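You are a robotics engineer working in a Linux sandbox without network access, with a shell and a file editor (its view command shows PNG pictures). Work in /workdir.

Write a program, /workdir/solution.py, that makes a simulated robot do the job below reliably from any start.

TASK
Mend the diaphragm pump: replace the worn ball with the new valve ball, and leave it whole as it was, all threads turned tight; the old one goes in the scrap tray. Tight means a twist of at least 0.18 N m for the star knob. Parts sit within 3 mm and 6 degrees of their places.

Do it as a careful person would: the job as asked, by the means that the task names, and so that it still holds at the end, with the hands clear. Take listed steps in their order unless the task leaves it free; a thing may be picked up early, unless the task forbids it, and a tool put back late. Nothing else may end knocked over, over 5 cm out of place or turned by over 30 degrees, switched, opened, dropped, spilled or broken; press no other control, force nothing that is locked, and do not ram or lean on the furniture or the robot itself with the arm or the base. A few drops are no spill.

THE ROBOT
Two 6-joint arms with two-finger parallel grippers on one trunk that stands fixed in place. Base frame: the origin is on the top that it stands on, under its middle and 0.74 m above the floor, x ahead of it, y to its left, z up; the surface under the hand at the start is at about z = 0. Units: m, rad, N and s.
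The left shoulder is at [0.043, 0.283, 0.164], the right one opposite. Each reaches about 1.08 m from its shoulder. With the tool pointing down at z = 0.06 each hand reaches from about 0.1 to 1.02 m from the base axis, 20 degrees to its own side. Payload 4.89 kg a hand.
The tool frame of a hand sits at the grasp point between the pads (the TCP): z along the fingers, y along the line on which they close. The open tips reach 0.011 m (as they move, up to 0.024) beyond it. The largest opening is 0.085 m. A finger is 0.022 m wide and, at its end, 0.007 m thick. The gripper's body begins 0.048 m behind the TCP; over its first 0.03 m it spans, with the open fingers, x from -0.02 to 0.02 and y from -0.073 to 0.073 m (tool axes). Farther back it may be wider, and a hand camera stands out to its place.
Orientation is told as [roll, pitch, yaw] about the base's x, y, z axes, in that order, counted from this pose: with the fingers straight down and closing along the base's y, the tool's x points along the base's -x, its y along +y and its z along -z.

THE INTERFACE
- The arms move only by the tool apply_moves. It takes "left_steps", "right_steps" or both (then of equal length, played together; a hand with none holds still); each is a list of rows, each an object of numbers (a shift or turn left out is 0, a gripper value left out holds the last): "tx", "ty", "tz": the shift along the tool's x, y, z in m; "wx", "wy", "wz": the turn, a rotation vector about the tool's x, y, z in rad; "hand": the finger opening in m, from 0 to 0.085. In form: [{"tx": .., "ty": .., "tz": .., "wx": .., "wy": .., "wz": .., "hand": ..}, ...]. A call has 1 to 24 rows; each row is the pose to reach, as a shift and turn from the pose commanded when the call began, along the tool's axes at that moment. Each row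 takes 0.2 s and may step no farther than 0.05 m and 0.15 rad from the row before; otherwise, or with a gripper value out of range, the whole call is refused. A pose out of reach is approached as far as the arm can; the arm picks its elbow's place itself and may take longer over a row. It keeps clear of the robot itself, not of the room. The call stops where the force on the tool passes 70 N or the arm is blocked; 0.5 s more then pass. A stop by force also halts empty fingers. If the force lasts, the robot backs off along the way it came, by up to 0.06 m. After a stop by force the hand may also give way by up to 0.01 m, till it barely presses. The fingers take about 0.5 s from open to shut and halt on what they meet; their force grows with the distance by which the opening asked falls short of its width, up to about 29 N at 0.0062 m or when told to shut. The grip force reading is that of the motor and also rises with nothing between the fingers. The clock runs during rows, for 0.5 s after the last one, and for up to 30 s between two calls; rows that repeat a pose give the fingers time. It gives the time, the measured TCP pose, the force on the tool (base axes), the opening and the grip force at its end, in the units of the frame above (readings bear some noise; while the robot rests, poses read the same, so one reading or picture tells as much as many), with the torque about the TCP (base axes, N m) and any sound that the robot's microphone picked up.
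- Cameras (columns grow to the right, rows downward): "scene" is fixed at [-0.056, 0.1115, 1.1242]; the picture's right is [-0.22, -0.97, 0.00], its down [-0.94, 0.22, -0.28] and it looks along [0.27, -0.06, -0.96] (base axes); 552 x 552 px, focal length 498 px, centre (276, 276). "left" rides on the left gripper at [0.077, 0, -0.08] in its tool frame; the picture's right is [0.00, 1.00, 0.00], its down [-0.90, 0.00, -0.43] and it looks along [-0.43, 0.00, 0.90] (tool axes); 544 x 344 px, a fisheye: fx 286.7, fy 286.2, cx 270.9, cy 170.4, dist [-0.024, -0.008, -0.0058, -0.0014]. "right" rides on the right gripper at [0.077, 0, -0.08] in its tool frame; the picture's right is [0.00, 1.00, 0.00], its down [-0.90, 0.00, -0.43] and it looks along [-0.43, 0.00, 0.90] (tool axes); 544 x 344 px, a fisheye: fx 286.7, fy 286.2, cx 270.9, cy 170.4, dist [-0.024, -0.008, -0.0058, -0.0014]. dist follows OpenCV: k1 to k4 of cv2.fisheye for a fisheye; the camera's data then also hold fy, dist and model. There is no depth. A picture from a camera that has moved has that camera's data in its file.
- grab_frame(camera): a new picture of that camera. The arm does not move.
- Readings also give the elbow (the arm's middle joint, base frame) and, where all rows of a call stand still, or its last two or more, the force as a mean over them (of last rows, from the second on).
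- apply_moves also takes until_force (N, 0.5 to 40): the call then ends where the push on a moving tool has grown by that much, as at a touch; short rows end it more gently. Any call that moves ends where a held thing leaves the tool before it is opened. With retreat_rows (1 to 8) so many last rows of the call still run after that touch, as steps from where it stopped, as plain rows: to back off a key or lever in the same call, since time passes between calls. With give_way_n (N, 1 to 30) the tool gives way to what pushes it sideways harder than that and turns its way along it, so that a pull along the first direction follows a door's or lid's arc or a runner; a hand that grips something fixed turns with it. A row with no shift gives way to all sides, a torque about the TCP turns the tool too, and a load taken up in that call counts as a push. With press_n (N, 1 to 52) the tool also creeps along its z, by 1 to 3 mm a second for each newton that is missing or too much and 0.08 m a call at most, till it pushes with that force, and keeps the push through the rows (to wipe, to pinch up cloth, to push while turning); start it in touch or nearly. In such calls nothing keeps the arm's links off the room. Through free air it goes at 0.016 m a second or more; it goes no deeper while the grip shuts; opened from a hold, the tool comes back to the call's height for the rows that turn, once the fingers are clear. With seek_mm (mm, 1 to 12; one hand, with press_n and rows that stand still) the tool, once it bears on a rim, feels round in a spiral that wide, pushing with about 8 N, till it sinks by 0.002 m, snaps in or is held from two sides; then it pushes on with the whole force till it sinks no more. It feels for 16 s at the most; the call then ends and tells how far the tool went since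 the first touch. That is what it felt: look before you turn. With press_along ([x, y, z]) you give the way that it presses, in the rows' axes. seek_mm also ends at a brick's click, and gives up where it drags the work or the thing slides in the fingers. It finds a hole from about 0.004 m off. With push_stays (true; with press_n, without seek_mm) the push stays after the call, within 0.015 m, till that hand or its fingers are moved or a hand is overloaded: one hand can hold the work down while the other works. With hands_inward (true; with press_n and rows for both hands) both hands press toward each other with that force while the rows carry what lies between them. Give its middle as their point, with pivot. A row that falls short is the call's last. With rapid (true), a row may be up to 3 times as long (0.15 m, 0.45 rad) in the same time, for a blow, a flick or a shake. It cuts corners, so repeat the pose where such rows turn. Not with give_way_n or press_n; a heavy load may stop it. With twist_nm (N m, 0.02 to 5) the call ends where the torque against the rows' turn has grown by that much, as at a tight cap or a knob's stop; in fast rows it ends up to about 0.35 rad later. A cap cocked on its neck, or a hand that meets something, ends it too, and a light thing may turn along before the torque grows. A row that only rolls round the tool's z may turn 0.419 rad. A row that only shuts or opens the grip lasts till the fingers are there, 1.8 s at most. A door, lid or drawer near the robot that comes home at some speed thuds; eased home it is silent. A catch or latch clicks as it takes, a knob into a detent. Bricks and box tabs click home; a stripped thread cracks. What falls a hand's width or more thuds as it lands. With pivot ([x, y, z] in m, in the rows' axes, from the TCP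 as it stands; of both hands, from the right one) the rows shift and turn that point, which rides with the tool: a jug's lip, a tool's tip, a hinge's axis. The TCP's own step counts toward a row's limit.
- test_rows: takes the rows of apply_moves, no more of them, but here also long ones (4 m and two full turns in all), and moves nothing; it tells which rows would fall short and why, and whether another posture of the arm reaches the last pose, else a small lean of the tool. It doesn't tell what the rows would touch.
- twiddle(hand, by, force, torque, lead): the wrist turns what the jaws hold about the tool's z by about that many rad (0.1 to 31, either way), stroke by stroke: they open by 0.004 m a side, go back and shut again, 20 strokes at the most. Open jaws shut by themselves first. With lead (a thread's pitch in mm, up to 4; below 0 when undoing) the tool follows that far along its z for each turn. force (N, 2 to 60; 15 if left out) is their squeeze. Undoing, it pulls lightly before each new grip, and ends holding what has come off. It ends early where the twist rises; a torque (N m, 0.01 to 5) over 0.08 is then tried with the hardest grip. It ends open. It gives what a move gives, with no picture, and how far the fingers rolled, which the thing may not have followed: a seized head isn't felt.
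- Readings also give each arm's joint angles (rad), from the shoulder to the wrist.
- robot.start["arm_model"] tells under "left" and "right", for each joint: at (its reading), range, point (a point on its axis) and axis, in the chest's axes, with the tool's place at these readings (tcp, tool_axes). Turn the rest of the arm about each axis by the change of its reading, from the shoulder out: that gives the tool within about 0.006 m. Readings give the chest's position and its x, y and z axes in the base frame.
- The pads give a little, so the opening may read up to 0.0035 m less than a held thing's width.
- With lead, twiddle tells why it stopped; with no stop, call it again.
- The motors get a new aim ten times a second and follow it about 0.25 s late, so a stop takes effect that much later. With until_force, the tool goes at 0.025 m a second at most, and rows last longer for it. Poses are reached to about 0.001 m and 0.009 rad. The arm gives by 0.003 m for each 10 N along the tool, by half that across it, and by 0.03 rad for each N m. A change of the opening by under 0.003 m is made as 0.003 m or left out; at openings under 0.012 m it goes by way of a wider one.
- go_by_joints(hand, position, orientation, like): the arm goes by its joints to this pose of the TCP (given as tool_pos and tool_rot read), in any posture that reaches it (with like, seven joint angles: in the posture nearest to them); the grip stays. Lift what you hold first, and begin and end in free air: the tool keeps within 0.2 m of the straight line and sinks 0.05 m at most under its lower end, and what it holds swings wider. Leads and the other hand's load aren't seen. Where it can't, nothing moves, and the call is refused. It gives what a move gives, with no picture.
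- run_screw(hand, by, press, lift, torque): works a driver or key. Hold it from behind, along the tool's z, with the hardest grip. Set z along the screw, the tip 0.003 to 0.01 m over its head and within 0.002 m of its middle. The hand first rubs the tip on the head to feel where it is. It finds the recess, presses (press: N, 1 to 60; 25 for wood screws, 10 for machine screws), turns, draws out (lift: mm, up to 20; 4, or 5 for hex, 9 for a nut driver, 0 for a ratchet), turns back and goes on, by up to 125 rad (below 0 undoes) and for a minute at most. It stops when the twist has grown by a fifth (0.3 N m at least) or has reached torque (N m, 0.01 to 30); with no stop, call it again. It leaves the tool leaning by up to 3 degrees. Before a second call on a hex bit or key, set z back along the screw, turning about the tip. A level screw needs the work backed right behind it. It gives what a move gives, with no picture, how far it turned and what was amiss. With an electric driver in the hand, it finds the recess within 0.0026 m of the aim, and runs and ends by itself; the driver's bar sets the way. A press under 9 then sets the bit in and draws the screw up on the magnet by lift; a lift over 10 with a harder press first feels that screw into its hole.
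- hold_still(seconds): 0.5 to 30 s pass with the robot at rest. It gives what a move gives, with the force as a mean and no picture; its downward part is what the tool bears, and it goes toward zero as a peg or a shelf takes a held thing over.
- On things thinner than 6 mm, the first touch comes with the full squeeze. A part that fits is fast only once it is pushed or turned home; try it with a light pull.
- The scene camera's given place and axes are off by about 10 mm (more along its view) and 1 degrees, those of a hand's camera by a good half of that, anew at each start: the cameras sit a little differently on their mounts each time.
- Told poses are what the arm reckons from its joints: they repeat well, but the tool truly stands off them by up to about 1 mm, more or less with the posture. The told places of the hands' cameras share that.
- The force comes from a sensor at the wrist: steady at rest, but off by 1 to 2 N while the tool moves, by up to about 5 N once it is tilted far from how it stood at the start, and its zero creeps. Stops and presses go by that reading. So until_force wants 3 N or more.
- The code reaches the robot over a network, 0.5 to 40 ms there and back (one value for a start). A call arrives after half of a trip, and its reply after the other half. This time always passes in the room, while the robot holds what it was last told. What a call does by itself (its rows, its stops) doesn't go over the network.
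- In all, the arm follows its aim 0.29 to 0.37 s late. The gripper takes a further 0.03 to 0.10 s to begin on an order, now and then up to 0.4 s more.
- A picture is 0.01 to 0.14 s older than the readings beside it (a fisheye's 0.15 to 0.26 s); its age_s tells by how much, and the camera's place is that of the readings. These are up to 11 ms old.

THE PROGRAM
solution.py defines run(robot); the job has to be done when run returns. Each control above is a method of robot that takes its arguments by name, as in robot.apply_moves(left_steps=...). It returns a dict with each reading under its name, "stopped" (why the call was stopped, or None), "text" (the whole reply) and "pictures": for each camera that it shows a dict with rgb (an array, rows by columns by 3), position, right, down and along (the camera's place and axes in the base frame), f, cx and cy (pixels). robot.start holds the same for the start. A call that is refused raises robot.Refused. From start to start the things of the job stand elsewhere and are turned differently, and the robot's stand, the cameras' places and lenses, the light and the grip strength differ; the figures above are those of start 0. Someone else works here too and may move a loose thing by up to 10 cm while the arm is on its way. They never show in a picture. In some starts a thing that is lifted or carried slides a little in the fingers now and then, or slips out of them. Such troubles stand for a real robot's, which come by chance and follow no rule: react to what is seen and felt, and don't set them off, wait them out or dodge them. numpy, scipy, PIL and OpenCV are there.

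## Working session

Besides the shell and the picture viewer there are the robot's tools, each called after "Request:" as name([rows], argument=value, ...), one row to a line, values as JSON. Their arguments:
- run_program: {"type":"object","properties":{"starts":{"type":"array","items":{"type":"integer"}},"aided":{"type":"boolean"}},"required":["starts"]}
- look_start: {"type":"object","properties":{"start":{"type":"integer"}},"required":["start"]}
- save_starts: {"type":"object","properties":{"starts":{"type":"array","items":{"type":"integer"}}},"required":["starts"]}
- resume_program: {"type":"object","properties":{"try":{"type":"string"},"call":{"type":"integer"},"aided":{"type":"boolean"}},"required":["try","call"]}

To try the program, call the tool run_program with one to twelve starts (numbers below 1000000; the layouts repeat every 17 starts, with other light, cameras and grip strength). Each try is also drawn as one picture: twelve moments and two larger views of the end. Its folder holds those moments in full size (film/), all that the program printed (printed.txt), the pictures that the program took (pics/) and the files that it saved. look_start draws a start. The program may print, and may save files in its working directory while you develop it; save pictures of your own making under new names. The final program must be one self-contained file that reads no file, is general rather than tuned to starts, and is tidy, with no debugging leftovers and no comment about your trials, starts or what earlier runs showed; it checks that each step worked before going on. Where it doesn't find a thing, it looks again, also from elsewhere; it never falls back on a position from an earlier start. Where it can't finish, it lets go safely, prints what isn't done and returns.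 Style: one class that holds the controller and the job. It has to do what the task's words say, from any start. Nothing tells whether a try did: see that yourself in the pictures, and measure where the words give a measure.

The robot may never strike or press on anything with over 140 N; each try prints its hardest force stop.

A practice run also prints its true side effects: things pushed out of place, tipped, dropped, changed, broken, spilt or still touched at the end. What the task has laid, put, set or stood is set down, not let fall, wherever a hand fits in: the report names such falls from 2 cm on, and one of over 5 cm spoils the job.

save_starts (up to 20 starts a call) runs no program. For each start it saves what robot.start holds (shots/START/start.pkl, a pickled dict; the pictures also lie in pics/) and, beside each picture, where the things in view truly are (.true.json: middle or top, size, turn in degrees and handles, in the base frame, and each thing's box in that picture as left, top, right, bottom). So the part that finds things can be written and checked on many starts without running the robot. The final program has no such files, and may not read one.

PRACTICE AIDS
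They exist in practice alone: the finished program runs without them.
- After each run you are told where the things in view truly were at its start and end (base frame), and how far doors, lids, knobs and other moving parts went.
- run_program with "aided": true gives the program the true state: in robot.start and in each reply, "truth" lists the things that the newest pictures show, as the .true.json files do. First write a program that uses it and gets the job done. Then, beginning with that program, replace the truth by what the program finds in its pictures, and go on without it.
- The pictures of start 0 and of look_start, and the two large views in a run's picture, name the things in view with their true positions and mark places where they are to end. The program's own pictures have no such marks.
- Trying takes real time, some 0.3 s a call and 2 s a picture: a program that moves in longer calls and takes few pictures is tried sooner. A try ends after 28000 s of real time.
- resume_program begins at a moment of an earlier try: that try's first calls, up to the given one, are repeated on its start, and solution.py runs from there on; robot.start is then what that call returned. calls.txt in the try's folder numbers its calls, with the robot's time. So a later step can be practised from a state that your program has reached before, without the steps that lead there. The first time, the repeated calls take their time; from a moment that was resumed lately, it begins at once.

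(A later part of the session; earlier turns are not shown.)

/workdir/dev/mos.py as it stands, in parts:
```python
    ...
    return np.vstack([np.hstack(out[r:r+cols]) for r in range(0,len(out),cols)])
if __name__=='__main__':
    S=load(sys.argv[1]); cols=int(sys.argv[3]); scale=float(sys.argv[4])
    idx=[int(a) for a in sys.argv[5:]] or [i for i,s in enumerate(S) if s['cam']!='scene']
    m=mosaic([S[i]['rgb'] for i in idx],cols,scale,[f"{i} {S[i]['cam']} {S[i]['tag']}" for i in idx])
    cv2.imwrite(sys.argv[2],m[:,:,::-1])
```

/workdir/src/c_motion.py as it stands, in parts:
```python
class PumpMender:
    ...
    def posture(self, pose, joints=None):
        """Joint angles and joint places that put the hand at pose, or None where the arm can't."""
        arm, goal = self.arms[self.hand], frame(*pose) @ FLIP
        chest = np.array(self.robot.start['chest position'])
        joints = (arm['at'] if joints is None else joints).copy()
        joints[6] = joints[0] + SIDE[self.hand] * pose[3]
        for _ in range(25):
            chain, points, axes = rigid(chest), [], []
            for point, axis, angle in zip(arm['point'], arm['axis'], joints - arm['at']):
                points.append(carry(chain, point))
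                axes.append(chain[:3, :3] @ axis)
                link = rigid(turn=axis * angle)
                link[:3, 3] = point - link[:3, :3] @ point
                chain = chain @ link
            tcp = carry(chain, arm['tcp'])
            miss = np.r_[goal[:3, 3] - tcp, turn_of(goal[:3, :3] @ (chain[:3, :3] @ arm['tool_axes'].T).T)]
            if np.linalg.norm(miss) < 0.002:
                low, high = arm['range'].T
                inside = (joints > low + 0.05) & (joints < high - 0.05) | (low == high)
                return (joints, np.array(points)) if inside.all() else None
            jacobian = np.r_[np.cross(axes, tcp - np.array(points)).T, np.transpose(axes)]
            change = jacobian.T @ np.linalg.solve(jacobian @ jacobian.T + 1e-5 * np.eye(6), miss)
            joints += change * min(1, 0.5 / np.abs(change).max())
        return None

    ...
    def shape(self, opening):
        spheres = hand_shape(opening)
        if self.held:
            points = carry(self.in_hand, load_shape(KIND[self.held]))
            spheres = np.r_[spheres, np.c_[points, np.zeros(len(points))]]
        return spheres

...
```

Request:
run_program(starts=[1,3,4,6], aided=true)

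```text
start 1: the program ran to its end; ended at 446 s after 321 calls; force stops 0; side effects: none; picture: runs/015_start1/film.png
truly, at the start (base frame, m): valve ball middle [0.255, 0.09, 0.013], turned -129.0 degrees; outlet manifold middle [0.165, 0.05, 0.149], turned -90.0 degrees; star knob middle [0.165, 0.147, 0.167], turned -90.0 degrees; star knob middle [0.165, -0.049, 0.167], turned -90.0 degrees; scrap tray top [0.26, -0.21, 0.004], turned -90.0 degrees; leaflet middle [0.402, 0.121, 0.133], turned -92.0 degrees
truly, at the end (base frame, m): valve ball middle [0.165, 0.1, 0.133], turned -90.0 degrees; valve ball middle [0.255, 0.09, 0.013], turned -129.0 degrees; outlet manifold middle [0.54, -0.04, 0.027], turned -90.0 degrees; star knob middle [0.04, 0.138, 0.011], turned -91.0 degrees; star knob middle [0.041, -0.139, 0.011], turned 18.0 degrees; worn ball middle [0.26, -0.209, 0.017], turned -135.0 degrees; scrap tray top [0.26, -0.21, 0.004], turned -90.0 degrees
359 search manifold [ 0.54  -0.08   0.116 -1.571  0.   ]
   found {'name': 'outlet manifold', 'centre': [0.165, 0.05, 0.149], 'size': [0.22, 0.042, 0.054], 'yaw': -90.0, 'tilt': 0, 'foot_top_z': [0.122, 0.176]}
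378 slid manifold [ 0.5  0.  -7. ] 1
FAILED 446.3 no hand can get to where the new ball is to be taken or put

start 3: the program ran to its end; ended at 743 s after 594 calls; force stops 0; side effects: none; picture: runs/015_start3/film.png
truly, at the start (base frame, m): valve ball middle [0.277, -0.048, 0.013], turned 137.0 degrees; outlet manifold middle [0.135, -0.05, 0.149], turned 90.0 degrees; star knob middle [0.135, -0.147, 0.167], turned 90.0 degrees; star knob middle [0.135, 0.049, 0.167], turned 90.0 degrees; scrap tray top [0.04, 0.21, 0.004], turned 90.0 degrees
truly, at the end (base frame, m): outlet manifold middle [0.135, -0.05, 0.149], turned 90.0 degrees; star knob middle [0.136, -0.148, 0.167], turned 33.0 degrees; star knob middle [0.135, 0.049, 0.167], turned 69.0 degrees; worn ball middle [0.038, 0.213, 0.017], turned 90.0 degrees; scrap tray top [0.04, 0.21, 0.004], turned 90.0 degrees
499 moved first knob [-85. -23.   0.] [-0.106, -0.162, 0.011] 0
DONE 742.6 cpu 7

start 4: the program ran to its end; ended at 711 s after 590 calls; force stops 0; side effects: none; picture: runs/015_start4/film.png
truly, at the start (base frame, m): valve ball middle [0.051, -0.067, 0.013], turned -44.0 degrees; outlet manifold middle [0.165, 0.05, 0.149], turned -90.0 degrees; star knob middle [0.165, 0.147, 0.167], turned -90.0 degrees; star knob middle [0.165, -0.049, 0.167], turned -90.0 degrees; scrap tray top [0.227, -0.18, 0.004], turned 93.0 degrees; leaflet middle [0.487, -0.021, 0.133], turned -79.0 degrees; diaphragms carton middle [0.63, 0.58, 0.025], turned -85.0 degrees
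truly, at the end (base frame, m): outlet manifold middle [0.165, 0.05, 0.149], turned -90.0 degrees; star knob middle [0.166, 0.148, 0.167], turned -35.0 degrees; star knob middle [0.164, -0.048, 0.167], turned 179.0 degrees; worn ball middle [0.228, -0.18, 0.017], turned -132.0 degrees; scrap tray top [0.227, -0.18, 0.004], turned 93.0 degrees
393 slid worn ball [0.5 0.  2.4] 1
420 slid new ball [ 0.  -1.   1.8] 11
428 moved new ball [ 2.  3. -3.] [0.165, 0.0, 0.133] 66
DONE 710.6 cpu 6

start 6: the program ran to its end; ended at 188 s after 136 calls; force stops 0; side effects: none; picture: runs/015_start6/film.png
truly, at the start (base frame, m): valve ball middle [0.047, -0.181, 0.013], turned 46.0 degrees; outlet manifold middle [0.165, 0.05, 0.149], turned -90.0 degrees; star knob middle [0.165, 0.147, 0.167], turned -90.0 degrees; star knob middle [0.165, -0.049, 0.167], turned -90.0 degrees; scrap tray top [0.26, -0.21, 0.004], turned -90.0 degrees; leaflet middle [0.522, 0.187, 0.133], turned -90.0 degrees; valve seats carton middle [0.63, -0.48, 0.025], turned -93.0 degrees; scrap tray middle [0.26, -0.21, 0.014], turned -90.0 degrees
truly, at the end (base frame, m): valve ball middle [0.047, -0.181, 0.013], turned 46.0 degrees; outlet manifold middle [0.165, 0.05, 0.149], turned -90.0 degrees; star knob middle [0.24, 0.361, 0.011], turned 99.0 degrees; star knob middle [0.165, -0.049, 0.167], turned -90.0 degrees; scrap tray top [0.26, -0.21, 0.004], turned -90.0 degrees; leaflet middle [0.522, 0.187, 0.133], turned -90.0 degrees
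184 search first knob [0.32  0.14  0.089 1.571 0.   ]
TILTED first knob {'name': 'star knob', 'centre': [0.24, 0.361, 0.011], 'size': [0.033, 0.035, 0.022], 'yaw': 99.0, 'tilt': 180, 'foot_top_z': [0.0, 0.022]}
   found {'name': 'star knob', 'centre': [0.24, 0.361, 0.011], 'size': [0.033, 0.035, 0.022], 'yaw': 99.0, 'tilt': 180, 'foot_top_z': [0.0, 0.022]}
FAILED 187.8 on its side
```

```bash
cd /workdir && cat > dev/lg.sh <<'E'
#!/bin/sh
# lg.sh rundir from to : the log between two clock times, shortened
awk -v a=$2 -v b=$3 '$1+0>=a && $1+0<=b' $1/log.txt | grep -v -e hold_still -e 'NOT IN' | sed "s/stopped in row \([0-9]*\) ([a-z]* hand): the force on the tool changed.*/TOUCH \1/; s/apply_moves//; s/'size': \[[^]]*\], //; s/  */ /g" | cut -c1-${4:-210}
E
chmod +x dev/lg.sh; dev/lg.sh runs/015_start6 168 190 330; echo; dev/lg.sh runs/015_start1 335 392 330; echo;  dev/lg.sh runs/015_start4 383 432; sed -n 120,136p runs/015_start6/calls.txt
```

```text
 169.1 14 {} left [0.1649, 0.148, 0.1931, -3.4592, 0.002] w 0.0468 F [-0.6, 0.0, 0.6] T [0.01, -0.08, -0.01] 
 170.0 1 {} left [0.1649, 0.1479, 0.1931, -3.4582, 0.002] w 0.0468 F [-0.4, 0.0, 0.4] T [0.01, -0.07, -0.01] 
 171.1 1 {} left [0.1649, 0.1478, 0.1934, -3.4582, 0.004] w 0.0345 F [-0.6, -0.1, 0.8] T [0.03, -0.09, 0.0] 
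 174.5 14 {} left [0.1648, 0.1484, 0.1946, 2.199, -0.0] w 0.0345 F [0.0, 0.2, 0.1] T [-0.02, -0.01, -0.01] 
 176.6 7 {'until_force': 5} left [0.1651, 0.1484, 0.1999, 2.199, -0.0] w 0.0345 F [-0.8, 0.0, -0.3] T [0.0, -0.12, -0.02] 
 177.9 3 {} left [0.1651, 0.1483, 0.2302, 2.199, -0.0] w 0.0345 F [-0.4, -0.6, -0.3] T [0.08, -0.06, 0.0] 
 178.9 HELD first knob [ 0.4 0.1 -0.1] {'name': 'star knob', 'centre': [0.166, 0.149, 0.212], 'yaw': 18.0, 'tilt': 0, 'foot_top_z': [0.201, 0.223]}
 178.9 PUT first knob
 181.4 14 {} left [0.3206, 0.1407, 0.2089, 2.199, -0.002] w 0.0 F [-0.2, -0.3, 0.4] T [0.05, -0.05, 0.02] stopped in row 10 (left hand): the held thing left the tool; the commanded pose is now the measured one ['heard: thud']
 184.5 12 {} left [0.3192, 0.1396, 0.0886, 1.569, -0.0] w 0.0 F [-0.6, 0.0, 0.2] T [0.01, -0.09, 0.02] 
 184.5 SEARCH first knob
 186.8 8 {} left [0.3202, 0.1405, 0.2998, 1.569, -0.0] w 0.0 F [-0.5, -0.2, 0.0] T [0.03, -0.06, 0.0] 
 187.8 TILTED first knob {'name': 'star knob', 'centre': [0.24, 0.361, 0.011], 'yaw': 99.0, 'tilt': 180, 'foot_top_z': [0.0, 0.022]}

 338.7 20 {} left [0.1628, 0.0501, 0.239, -1.573, 0.004] w 0.0467 F [0.0, 0.3, -0.1] T [-0.04, 0.0, 0.0] 
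 339.7 SEEN manifold [0. 0. 0.] {'name': 'outlet manifold', 'centre': [0.165, 0.05, 0.149], 'yaw': -90.0, 'tilt': 0, 'foot_top_z': [0.122, 0.176]}
 341.0 3 {} left [0.1652, 0.0494, 0.2042, -1.572, -0.001] w 0.0467 F [-0.6, 0.2, -0.2] T [-0.03, -0.09, 0.01] 
 341.9 1 {} left [0.1652, 0.0494, 0.2043, -1.572, -0.001] w 0.0467 F [-0.5, 0.3, -0.4] T [-0.05, -0.08, 0.01] 
 342.8 1 {} left [0.1651, 0.0508, 0.2044, -1.572, -0.001] w 0.0467 F [-0.6, 0.3, -0.4] T [-0.05, -0.09, 0.01] 
 345.2 9 {'until_force': 4} left [0.1647, 0.0501, 0.1773, -1.572, -0.001] w 0.0467 F [-0.6, 0.0, -0.2] T [-0.01, -0.09, 0.01] 
 347.3 1 {} left [0.1648, 0.05, 0.1775, -1.57, -0.001] w 0.0297 F [-1.1, 0.9, -0.2] T [-0.16, -0.06, -0.02] 
 349.2 6 {} left [0.1645, 0.0502, 0.2376, -1.572, -0.001] w 0.0297 F [-0.4, 0.6, -3.9] T [-0.09, -0.06, -0.01] 
 350.2 HELD manifold [ 0. -0.6 0.5] {'name': 'outlet manifold', 'centre': [0.164, 0.05, 0.209], 'yaw': -90.0, 'tilt': 0, 'foot_top_z': [0.182, 0.236]}
 352.2 24 {} left [0.1707, 0.0487, 0.3394, -1.571, 0.002] w 0.0 F [-0.7, -0.3, -1.0] T [0.03, -0.1, -0.02] stopped in row 6 (left hand): the held thing left the tool; the commanded pose is now the measured one 
 357.8 24 {} left [0.5403, -0.0804, 0.1656, -1.571, -0.002] w 0.0 F [-0.5, 0.2, -0.2] T [-0.01, -0.07, 0.0] 
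 358.9 2 {} left [0.5395, -0.0801, 0.1165, -1.571, -0.002] w 0.0 F [-0.3, 0.4, 0.0] T [-0.06, -0.05, 0.0] 
 358.9 SEARCH manifold
 361.0 7 {} left [0.5398, -0.0801, 0.2999, -1.571, -0.002] w 0.0 F [0.0, 0.2, -0.8] T [-0.03, 0.0, -0.02] 
 363.5 1 {} left [0.5398, -0.0802, 0.2997, -1.571, -0.002] w 0.0483 F [-0.1, 0.2, -0.7] T [-0.03, -0.03, -0.02] 
 367.2 15 {} left [0.1653, 0.05, 0.238, -1.573, -0.0] w 0.0483 F [-0.4, 0.7, -0.1] T [-0.1, -0.05, 0.01] 
 368.3 SEEN manifold [0. 0. 0.] {'name': 'outlet manifold', 'centre': [0.165, 0.05, 0.149], 'yaw': -90.0, 'tilt': 0, 'foot_top_z': [0.122, 0.176]}
 369.6 3 {} left [0.1654, 0.0497, 0.2034, -1.571, -0.002] w 0.0483 F [-0.6, -0.5, 0.1] T [0.07, -0.09, 0.0] 
 372.0 9 {'until_force': 4} left [0.1648, 0.0503, 0.1786, -1.571, -0.002] w 0.0483 F [-0.8, 0.5, 0.2] T [-0.09, -0.12, 0.01] 
 374.8 1 {} left [0.1647, 0.0502, 0.1785, -1.573, -0.002] w 0.0297 F [-1.0, 0.7, 0.2] T [-0.22, -0.03, -0.02] 
 376.6 6 {} left [0.1646, 0.0504, 0.2378, -1.571, 0.003] w 0.03 F [-0.9, 0.4, -3.1] T [-0.05, -0.14, -0.02] 
 377.7 HELD manifold [ 0.5 0. -7. ] {'name': 'outlet manifold', 'centre': [0.165, 0.05, 0.202], 'yaw': -90.0, 'tilt': 1, 'foot_top_z': [0.174, 0.23]}
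 383.6 24 {} left [0.5398, -0.0391, 0.2675, -1.571, -0.002] w 0.03 F [-0.7, -0.1, -3.6] T [0.02, -0.11, 0.01] 
 385.5 6 {} left [0.5403, -0.0393, 0.1232, -1.572, -0.003] w 0.03 F [-0.2, -0.1, -3.6] T [0.01, -0.04, 0.01] 
 386.5 HELD manifold [-0. -0.2 0.1] {'name': 'outlet manifold', 'centre': [0.54, -0.04, 0.087], 'yaw': -90.0, 'tilt': 0, 'foot_top_z': [0.06, 0.115]}
 388.0 4 {} left [0.5404, -0.0394, 0.071, -1.572, -0.002] w 0.03 F [-0.3, 0.3, -3.2] T [-0.04, -0.05, 0.01] 
 390.3 10 {'until_force': 3} left [0.54, -0.0397, 0.0629, -1.571, -0.003] w 0.03 F [-0.6, -0.1, -2.8] T [-0.06, -0.09, 0.02] TOUCH 9
 391.4 1 {} left [0.5399, -0.0398, 0.0629, -1.572, 0.002] w 0.0489 F [-0.7, 0.4, -0.6] T [-0.05, -0.1, 0.0] 

 384.8 1 {} right [0.1644, -0.0004, 0.151, 0.789, 0.002] w 0.0247 F [-0.6, 1.3, 0.9] T [0.0, 0.04, 0.03] 
 386.6 6 {} right [0.1644, -0.0001, 0.2108, 0.789, 0.002] w 0.0247 F [0.2, 0.1, -0.8] T [-0.03, 0.06, -0.01] 
 387.6 HELD worn ball [ 0.6 -0.3 -0.5] {'name': 'worn ball', 'centre': [0.165, 0.0, 0.192], 'yaw': -90.0, 'tilt': 1, 'foot_top_z': [0.18, 0.205]}
 392.3 14 {} right [0.2265, -0.18, 0.0944, 0.049, 0.001] w 0.0247 F [0.3, 0.1, 0.4] T [-0.03, 0.05, 0.03] 
 393.3 HELD worn ball [0.5 0. 2.4] {'name': 'worn ball', 'centre': [0.227, -0.18, 0.079], 'yaw': -132.0, 'tilt': 1, 'foot_top_z': [0.066, 0.092]}
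 394.8 4 {} right [0.2261, -0.18, 0.0398, 0.049, 0.001] w 0.0247 F [0.1, -0.1, 0.0] T [-0.01, 0.02, 0.05] 
 397.0 10 {'until_force': 3} right [0.2272, -0.1797, 0.0323, 0.058, 0.002] w 0.0247 F [0.4, 0.1, 1.0] T [-0.06, 0.09, 0.02] TOUCH 8
 398.0 1 {} right [0.2272, -0.1797, 0.0323, 0.058, 0.002] w 0.0388 F [0.6, 0.1, 0.7] T [-0.05, 0.08, 0.03] 
 399.3 3 {} right [0.2267, -0.1805, 0.092, 0.058, -0.0] w 0.0388 F [0.7, 0.1, -0.5] T [-0.02, 0.1, 0.03] 
 400.3 SEEN worn ball [1. 0. 0.3] {'name': 'worn ball', 'centre': [0.228, -0.18, 0.017], 'yaw': -132.0, 'tilt': 0, 'foot_top_z': [0.004, 0.029]}
 400.3 PUT new ball
 405.9 24 {} right [0.0653, -0.0813, 0.0889, 2.3553, -0.264] w 0.0388 F [-0.2, 0.3, 0.9] T [-0.1, -0.03, 0.03] 
 406.9 SEEN new ball [0. 0. 0.] {'name': 'valve ball', 'centre': [0.051, -0.067, 0.013], 'yaw': -44.0, 'tilt': 0, 'foot_top_z': [0.0, 0.025]}
 408.2 3 {} right [0.0594, -0.0753, 0.0557, 2.355, -0.262] w 0.0388 F [-0.2, 0.3, 0.8] T [-0.11, -0.03, 0.02] 
 410.6 9 {'until_force': 4} right [0.0547, -0.0702, 0.03, 2.355, -0.264] w 0.0388 F [-0.1, -0.2, 0.7] T [-0.06, -0.01, 0.03] 
 412.7 1 {} right [0.0546, -0.0702, 0.0302, 2.3537, -0.257] w 0.0247 F [0.0, 0.0, 1.0] T [-0.09, 0.0, 0.02] 
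 414.6 6 {} right [0.0652, -0.0808, 0.0885, 2.3537, -0.257] w 0.0247 F [0.2, 0.0, -0.2] T [-0.07, 0.04, 0.01] 
 415.6 HELD new ball [ 0.4 -0.4 0. ] {'name': 'valve ball', 'centre': [0.062, -0.077, 0.071], 'yaw': -44.0, 'tilt': 1, 'foot_top_z': [0.058, 0.083]}
 418.8 12 {} right [0.1673, -0.0063, 0.2102, 2.374, -0.073] w 0.0247 F [-0.5, -0.4, -0.1] T [0.01, -0.06, -0.01] 
 419.8 HELD new ball [ 0. -1. 1.8] {'name': 'valve ball', 'centre': [0.167, -0.005, 0.194], 'yaw': -43.0, 'tilt': 11, 'foot_top_z': [0.179, 0.209]}
 421.3 4 {} right [0.1629, -0.0048, 0.1568, 2.3738, -0.078] w 0.0247 F [0.4, 0.0, 0.4] T [-0.05, 0.06, 0.04] 
 422.1 1 {} right [0.1631, -0.0037, 0.1568, 2.3738, -0.078] w 0.0247 F [0.0, 0.1, 0.1] T [-0.07, 0.0, 0.03] 
 422.9 1 {} right [0.1642, -0.0049, 0.1568, 2.3738, -0.078] w 0.0247 F [0.2, 0.2, 0.6] T [-0.08, 0.05, 0.01] 
 424.7 10 {'until_force': 3} right [0.1635, -0.0039, 0.1517, 2.3738, -0.078] w 0.0247 F [0.5, 0.7, 0.6] T [-0.02, 0.03, 0.03] TOUCH 6
 425.8 1 {} right [0.1622, -0.0038, 0.1516, 2.3738, -0.078] w 0.0388 F [0.4, 0.0, 0.3] T [-0.04, 0.08, 0.01] 
 427.0 3 {} right [0.1656, -0.0069, 0.2118, 2.3731, -0.073] w 0.0388 F [0.1, 0.2, -0.2] T [-0.09, 0.04, 0.0] 
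 428.0 SEEN new ball [ 2.1 2.5 -2.5] {'name': 'valve ball', 'centre': [0.165, 0.0, 0.133], 'yaw': -17.0, 'tilt': 66, 'foot_top_z': [0.115, 0.151]}
 428.0 PUT manifold
120 165.6 s apply_moves
121 169.1 s apply_moves
122 170.0 s apply_moves
123 171.1 s apply_moves
124 174.5 s apply_moves
125 176.6 s apply_moves
126 177.9 s apply_moves
127 178.9 s hold_still
128 178.9 s grab_frame
129 179.1 s test_rows
130 181.4 s apply_moves
131 181.4 s test_rows
132 184.5 s apply_moves
133 184.6 s test_rows
134 186.8 s apply_moves
135 187.8 s hold_still
136 187.8 s grab_frame
```

View /workdir/runs/015_start6/film.png

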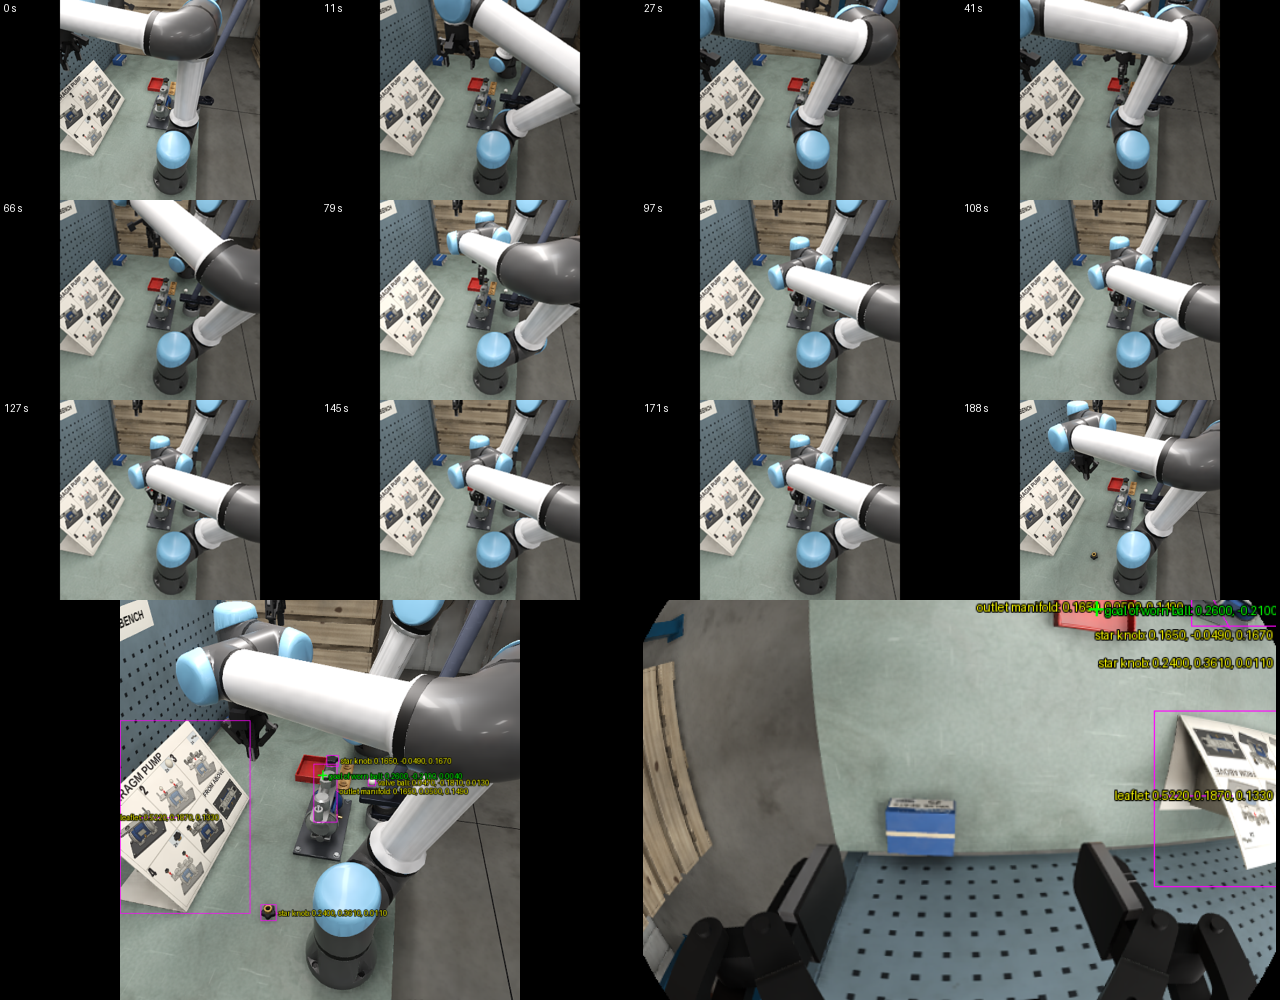

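```bash
cd /workdir && cat > dev/data.py <<'E'
import sys,glob,json,pickle,os,cv2,numpy as np
def load(run):
    """pictures of a run as dicts (camera data + rgb + meta)"""
    if os.path.exists(run+'/shots.pkl'): return pickle.load(open(run+'/shots.pkl','rb'))
    meta=pickle.load(open(run+'/meta.pkl','rb'))
    files=sorted((f for f in glob.glob(run+'/pics/*.png') if not os.path.basename(f).startswith('000_')),key=lambda f:int(os.path.basename(f).split('_')[0]))
    out=[]
    for m,f in zip(meta,files[-len(meta):] if len(files)>len(meta) else files):
        p=json.load(open(f[:-4]+'.json')); p['rgb']=cv2.imread(f)[:,:,::-1].copy(); p.update(m); p['file']=f
        for k in ('position','right','down','along','dist'):
            if k in p: p[k]=np.array(p[k])
        out.append(p)
    return out
def mosaic(ims,cols,scale,labels=None):
    H=max(i.shape[0] for i in ims);W=max(i.shape[1] for i in ims); out=[]
    for k,i in enumerate(ims):
        c=np.zeros((H,W,3),np.uint8);c[:i.shape[0],:i.shape[1]]=i
        c=cv2.resize(c,None,fx=scale,fy=scale,interpolation=cv2.INTER_CUBIC if scale>=1 else cv2.INTER_AREA)
        if labels: cv2.putText(c,str(labels[k]),(4,14),cv2.FONT_HERSHEY_SIMPLEX,0.45,(255,255,0),1,cv2.LINE_AA)
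        out.append(c)
    while len(out)%cols: out.append(np.zeros_like(out[0]))
    return np.vstack([np.hstack(out[r:r+cols]) for r in range(0,len(out),cols)])
def save(path,im): cv2.imwrite(path,im[:,:,::-1])
if __name__=='__main__':
    S=load(sys.argv[1]); cols=int(sys.argv[3]); scale=float(sys.argv[4])
    idx=[int(a) for a in sys.argv[5:]] or range(len(S))
    save(sys.argv[2],mosaic([S[i]['rgb'] for i in idx],cols,scale,[f"{i} {S[i]['cam']} {S[i]['tag']}" for i in idx]))
E
python3 - <<'E'
import sys; sys.path.insert(0,'/workdir/dev')
from data import *
S=load('/workdir/runs/015_start3')
print(len(S))
for i,p in enumerate(S[14:],14): print(i,round(p['read']['clock']),p['cam'],p['tag'],[t['centre'] for t in p['truth'] if t['name']=='star knob' and t['centre'][1]<0])
E
python3 dev/data.py runs/015_start3 v/a.png 5 0.6 $(seq 14 53)
```

```text
54
14 203 right hand first knob [[0.134, -0.148, 0.212]]
15 208 right hand first knob [[-0.021, -0.14, 0.07]]
16 216 right again first knob [[-0.021, -0.139, 0.011]]
17 340 left hand second knob [[-0.021, -0.139, 0.011]]
18 345 left hand second knob [[-0.021, -0.139, 0.011]]
19 352 left again second knob [[-0.021, -0.139, 0.011]]
20 364 right again manifold [[-0.021, -0.139, 0.011]]
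21 368 right jaws manifold [[-0.021, -0.139, 0.011]]
22 373 right hand manifold [[-0.021, -0.139, 0.011]]
23 378 right hand manifold [[-0.021, -0.139, 0.011]]
24 386 right again manifold [[-0.021, -0.139, 0.011]]
25 391 right seats [[-0.021, -0.139, 0.011]]
26 392 right tray [[-0.021, -0.139, 0.011]]
27 404 left again worn ball [[-0.021, -0.139, 0.011]]
28 410 left jaws worn ball [[-0.021, -0.139, 0.011]]
29 414 left hand worn ball [[-0.021, -0.139, 0.011]]
30 415 left tray [[-0.021, -0.139, 0.011]]
31 421 left hand worn ball [[-0.021, -0.139, 0.011]]
32 428 left again worn ball [[-0.021, -0.139, 0.011]]
33 440 right again new ball [[-0.021, -0.139, 0.011]]
34 445 right jaws new ball [[-0.021, -0.139, 0.011]]
35 449 right hand new ball [[-0.021, -0.139, 0.011]]
36 454 right hand new ball [[-0.021, -0.139, 0.011]]
37 461 right again new ball [[-0.021, -0.139, 0.011]]
38 467 right again manifold [[-0.021, -0.139, 0.011]]
39 472 right jaws manifold [[-0.021, -0.139, 0.011]]
40 477 right hand manifold [[-0.021, -0.139, 0.011]]
41 482 right hand manifold [[-0.021, -0.139, 0.011]]
42 495 right again manifold [[-0.021, -0.139, 0.011]]
43 499 right again first knob [[-0.106, -0.162, 0.011]]
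44 502 right again first knob [[-0.106, -0.162, 0.011]]
45 507 right jaws first knob [[-0.106, -0.162, 0.011]]
46 512 right hand first knob [[-0.105, -0.162, 0.071]]
47 520 right hand first knob [[0.135, -0.148, 0.236]]
48 613 right again first knob [[0.136, -0.148, 0.167]]
49 627 left again second knob [[0.136, -0.148, 0.167]]
50 632 left jaws second knob [[0.136, -0.148, 0.167]]
51 637 left hand second knob [[0.136, -0.148, 0.167]]
52 644 left hand second knob [[0.136, -0.148, 0.167]]
53 738 left again second knob [[0.136, -0.148, 0.167]]
```

View /workdir/v/a.png

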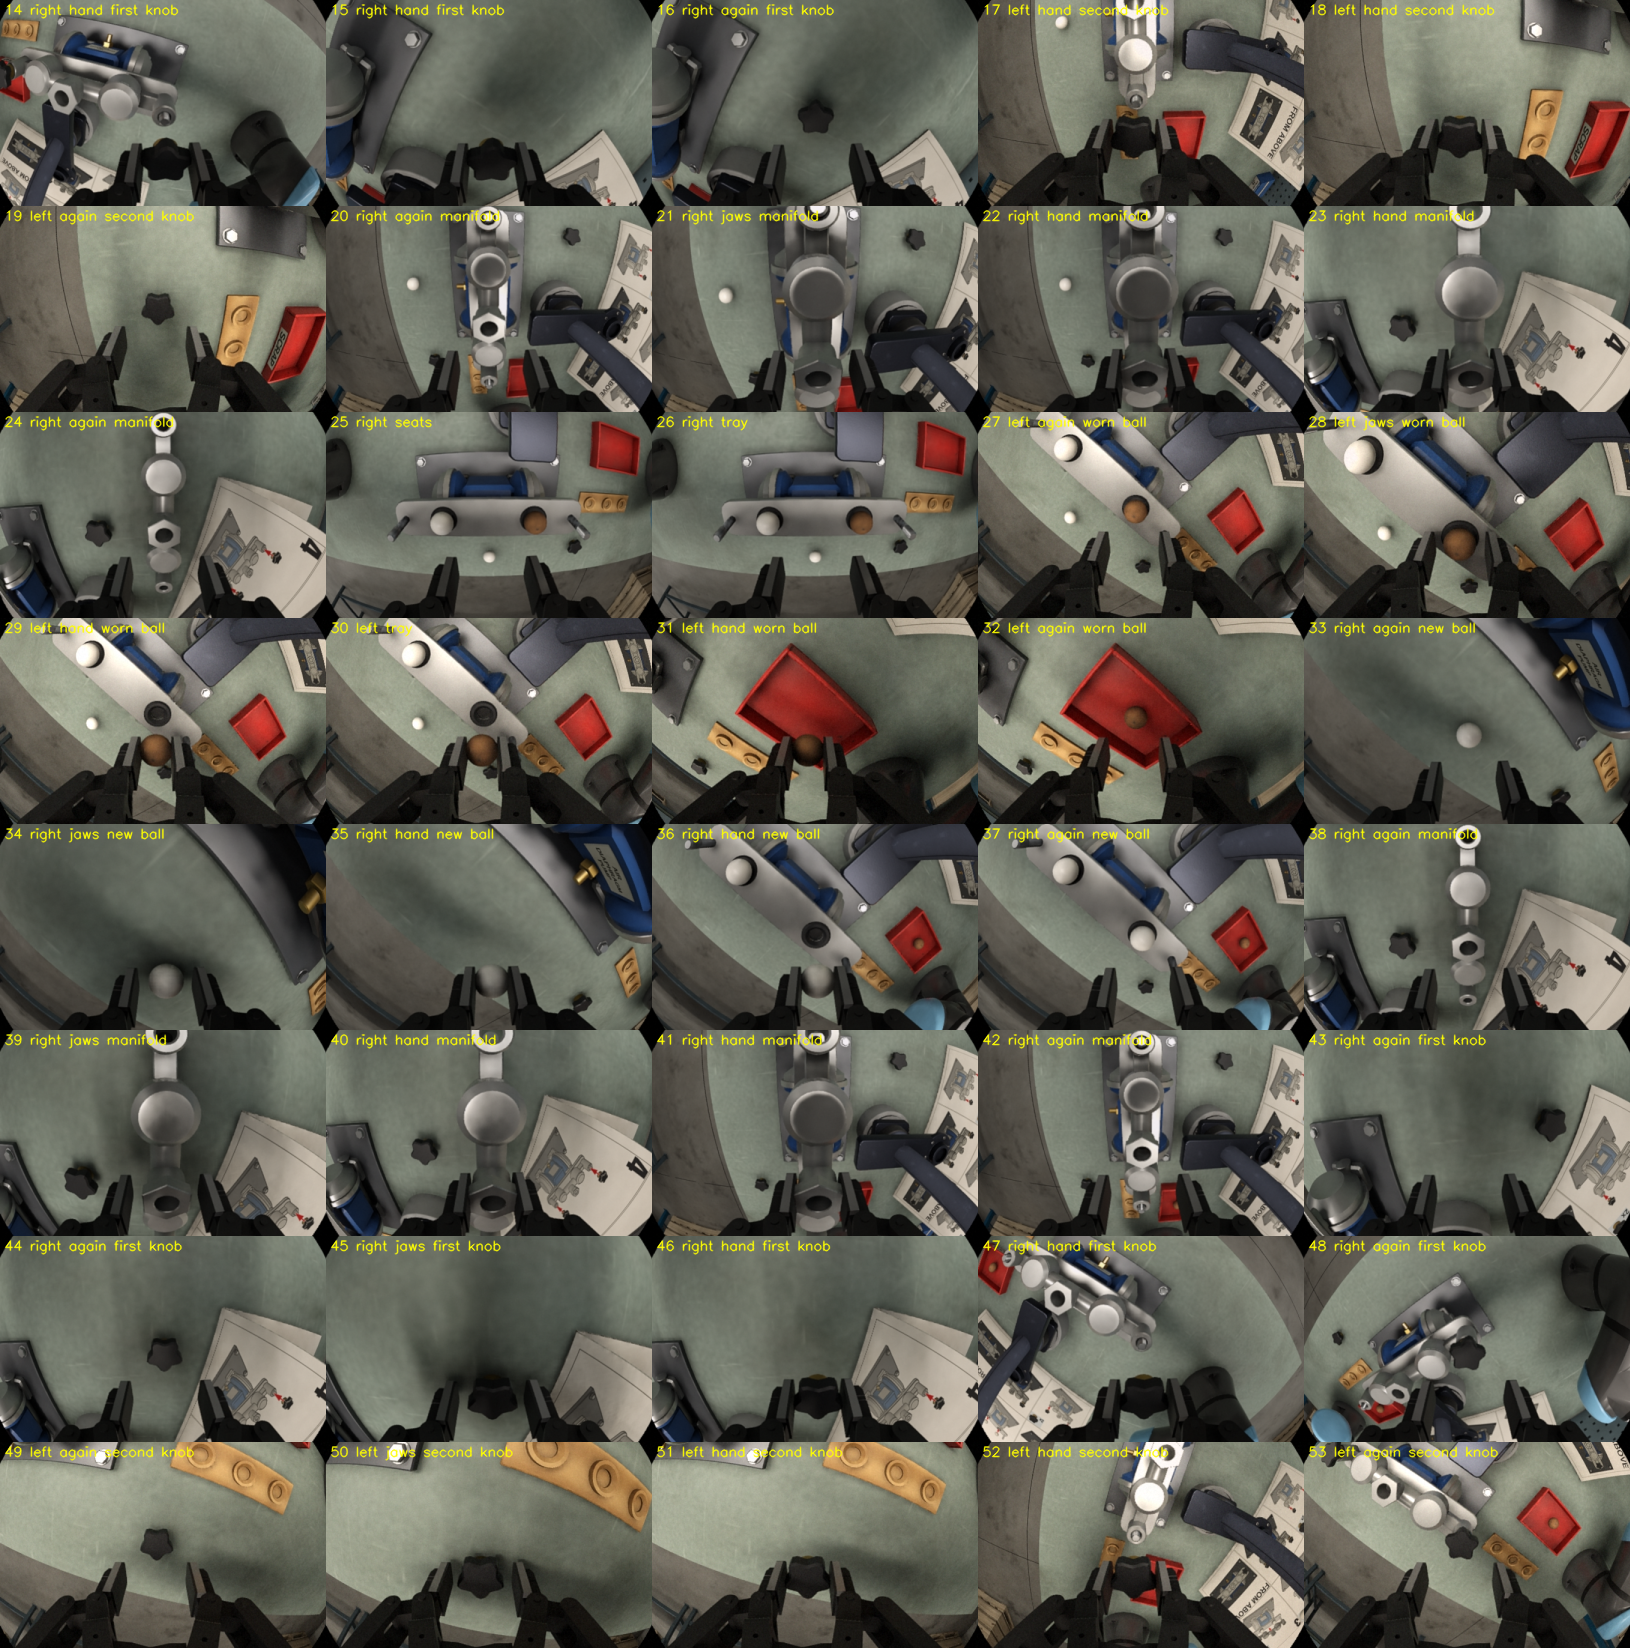

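```bash
cd /workdir; ls; ls runs | head -80; cat src/a_head.py
```

```text
dev
pics
runs
shots
solution.py
src
start0
v
002_start0
003_start0
004_start0
005_start0
006_start0
007_start0
008_start0
009_start0
010_start0
010_start2
011_start1
011_start11
011_start12
011_start15
011_start16
011_start3
011_start4
011_start5
011_start6
011_start8
012_start1
012_start3
013_start3
014_start1
014_start3
014_start4
014_start6
015_start1
015_start3
015_start4
015_start6
"""Mend the diaphragm pump: open it, swap the worn ball for the new one, close it and tighten it."""
import cv2
import numpy as np
from scipy.spatial import ConvexHull

SIDE = {'left': 1, 'right': -1}
FLIP = np.diag([-1., 1., -1., 1.])      # hand frame (z up the wrist, camera at -x) <-> tool frame
TURN = 2 * np.pi
NOTCH = TURN / 10                       # the jaws meet a five-lobed knob alike every 36 degrees

# The pump's frame lies on the bench under its middle, with y along its length.
DECK, SLEEVE_TOP, STUD_TOP, SEAT_LEVEL = 0.122, 0.156, 0.165, 0.133
STUD, SEAT, PITCH, BALL = 0.098, 0.05, 0.0015, 0.0125
TRAY_FLOOR = 0.004
TIGHT = 0.3                             # N m; the task asks for 0.18 at least

KIND = {'pump': 'pump', 'manifold': 'manifold', 'first knob': 'knob', 'second knob': 'knob',
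        'new ball': 'ball', 'worn ball': 'ball', 'sound ball': 'ball',
        'tray': 'tray', 'rest': 'rest', 'leaflet': 'leaflet', 'trunk': 'trunk'}
KNOBS = {'first knob': 1, 'second knob': -1}

# kind: (the part's pose in the hand frame, its width in the jaws, the opening that clears it)
GRIP = {'knob': ((0, 0, -0.029, 0), 0.034, 0.047),
        'manifold': ((0, 0, -0.056, np.pi / 2), 0.030, 0.048),
        'ball': ((0, 0, -0.018, 0), 0.025, 0.039)}
HOVER = 0.06


def rigid(shift=(0, 0, 0), turn=(0, 0, 0)):
    """The 4 x 4 transform of a shift and a rotation vector."""
    matrix = np.eye(4)
    matrix[:3, :3] = cv2.Rodrigues(np.array(turn, float))[0]
    matrix[:3, 3] = shift
    return matrix


def frame(x=0., y=0., z=0., yaw=0., tilt=0.):
    """The transform of a pose: a place, a yaw, and a tilt about the turned y axis."""
    c, s, ct, st = np.cos(yaw), np.sin(yaw), np.cos(tilt), np.sin(tilt)
    return np.array([[c * ct, -s, c * st, x], [s * ct, c, s * st, y], [-st, 0, ct, z], [0, 0, 0, 1]])


def pose_of(matrix, yaw_near=0.):
    """The inverse of frame(), with the yaw counted so that it lies within half a turn of yaw_near."""
    yaw = np.arctan2(-matrix[0, 1], matrix[1, 1])
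    yaw += TURN * np.round((yaw_near - yaw) / TURN)
    return np.r_[matrix[:3, 3], yaw, np.arctan2(-matrix[2, 0], matrix[2, 2])]


def turn_of(matrix):
    """The rotation vector of a transform."""
    return cv2.Rodrigues(np.ascontiguousarray(matrix[:3, :3]))[0].ravel()


def carry(matrix, points):
    return points @ matrix[:3, :3].T + matrix[:3, 3]


def backed(pose, distance):
    """The pose drawn back along the fingers."""
    return np.r_[carry(frame(*pose), np.array([0, 0, distance])), pose[3:]]


def line(start, goal, step, turn=0.12):
    """Evenly spaced poses from start (left out) to goal."""
    change = goal - start
    count = int(np.ceil(max(np.linalg.norm(change[:3]) / step, np.linalg.norm(change[3:]) / turn, 1e-6)))
    return [start + change * (i + 1) / count for i in range(count)]


def ring(radius, z, count=24, x=0., y=0., phase=0.):
    angle = phase + np.arange(count) * TURN / count
    return np.c_[x + radius * np.cos(angle), y + radius * np.sin(angle), np.full(count, z)]


def box(half_x, half_y, low, high, x=0., y=0.):
    return np.array([[x + i * half_x, y + j * half_y, z] for i in (-1, 1) for j in (-1, 1) for z in (low, high)])


def drum(radius, low, high, y=0., count=8):
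    return np.r_[ring(radius, low, count, y=y, phase=np.pi / count), ring(radius, high, count, y=y, phase=np.pi / count)]


def faces(corners, count=14):
    """The planes (outward normal, offset) of the corners' convex hull, repeated to a fixed count."""
    planes = np.unique(np.round(ConvexHull(corners).equations, 6), axis=0)
    return planes[np.arange(count) % len(planes)]


# What the hand must keep clear of: convex blocks in each kind's own frame.
BULK = {
    'pump': [box(0.058, 0.11, 0, 0.014), box(0.023, 0.113, 0.112, DECK), box(0.063, 0.008, 0.03, 0.06),
             drum(0.052, -0.075, 0.075)[:, [0, 2, 1]] + [0, 0, 0.064],
             box(0.004, 0.004, DECK, STUD_TOP, y=STUD), box(0.004, 0.004, DECK, STUD_TOP, y=-STUD)],
    'manifold': [box(0.021, 0.072, 0, 0.035), box(0.012, 0.11, 0, 0.034), box(0.015, 0.018, 0.03, 0.054)],
    'knob': [drum(0.019, 0, 0.022)],
    'ball': [drum(0.0135, -BALL, BALL)],
    'tray': [box(0.0025, 0.065, 0, 0.028, x=0.0425), box(0.0025, 0.065, 0, 0.028, x=-0.0425),
             box(0.045, 0.0025, 0, 0.028, y=0.0625), box(0.045, 0.0025, 0, 0.028, y=-0.0625)],
    'rest': [box(0.022, 0.075, 0, 0.012)],
    'leaflet': [np.r_[box(0.097, 0.21, 0, 0.001), box(0.004, 0.21, 0.264, 0.265)]],
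    'trunk': [drum(0.055, 0, 0.1), box(0.07, 0.032, 0.085, 0.115, x=-0.01),
              np.r_[box(0.025, 0.025, 0.1, 0.101), box(0.025, 0.025, 0.6, 0.601, x=-0.17)]],
}
PLANES = {kind: np.array([faces(block) for block in blocks]) for kind, blocks in BULK.items()}


def hand_shape(opening):
    """Spheres (x, y, z, radius) in the hand frame that outline the gripper and its camera."""
    half = opening / 2
    tip = -np.interp(opening, [0.025, 0.05, 0.085], [0.024, 0.021, 0.011])
    rim = np.array([[0.011, half, tip], [0.011, half + 0.007, tip], [0.011, half + 0.009, 0], [0.02, half + 0.033, 0.02],
                    [0.02, 0.07, 0.06], [0.02, 0.067, 0.08]])
    rim = np.concatenate([rim[:1]] + [np.linspace(a, b, 4)[1:] for a, b in zip(rim, rim[1:])])
    skin = np.concatenate([rim * [i, j, 1] for i in (-1, 0, 1) for j in (-1, 1)] + [ring(0.038, 0.085, 8)])
    bodies = [[0, 0, z, 0.04] for z in (0.115, 0.15, 0.19)] + [[x, 0, 0.096, 0.024] for x in (-0.082, -0.065, 0.04)]
    return np.r_[np.c_[skin, np.zeros(len(skin))], bodies]


def load_shape(kind):
    """Points that outline a carried part."""
    return np.concatenate([np.linspace(a, b, 7) for block in BULK[kind] for a, b in zip(block, np.roll(block, 2, 0))])
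```

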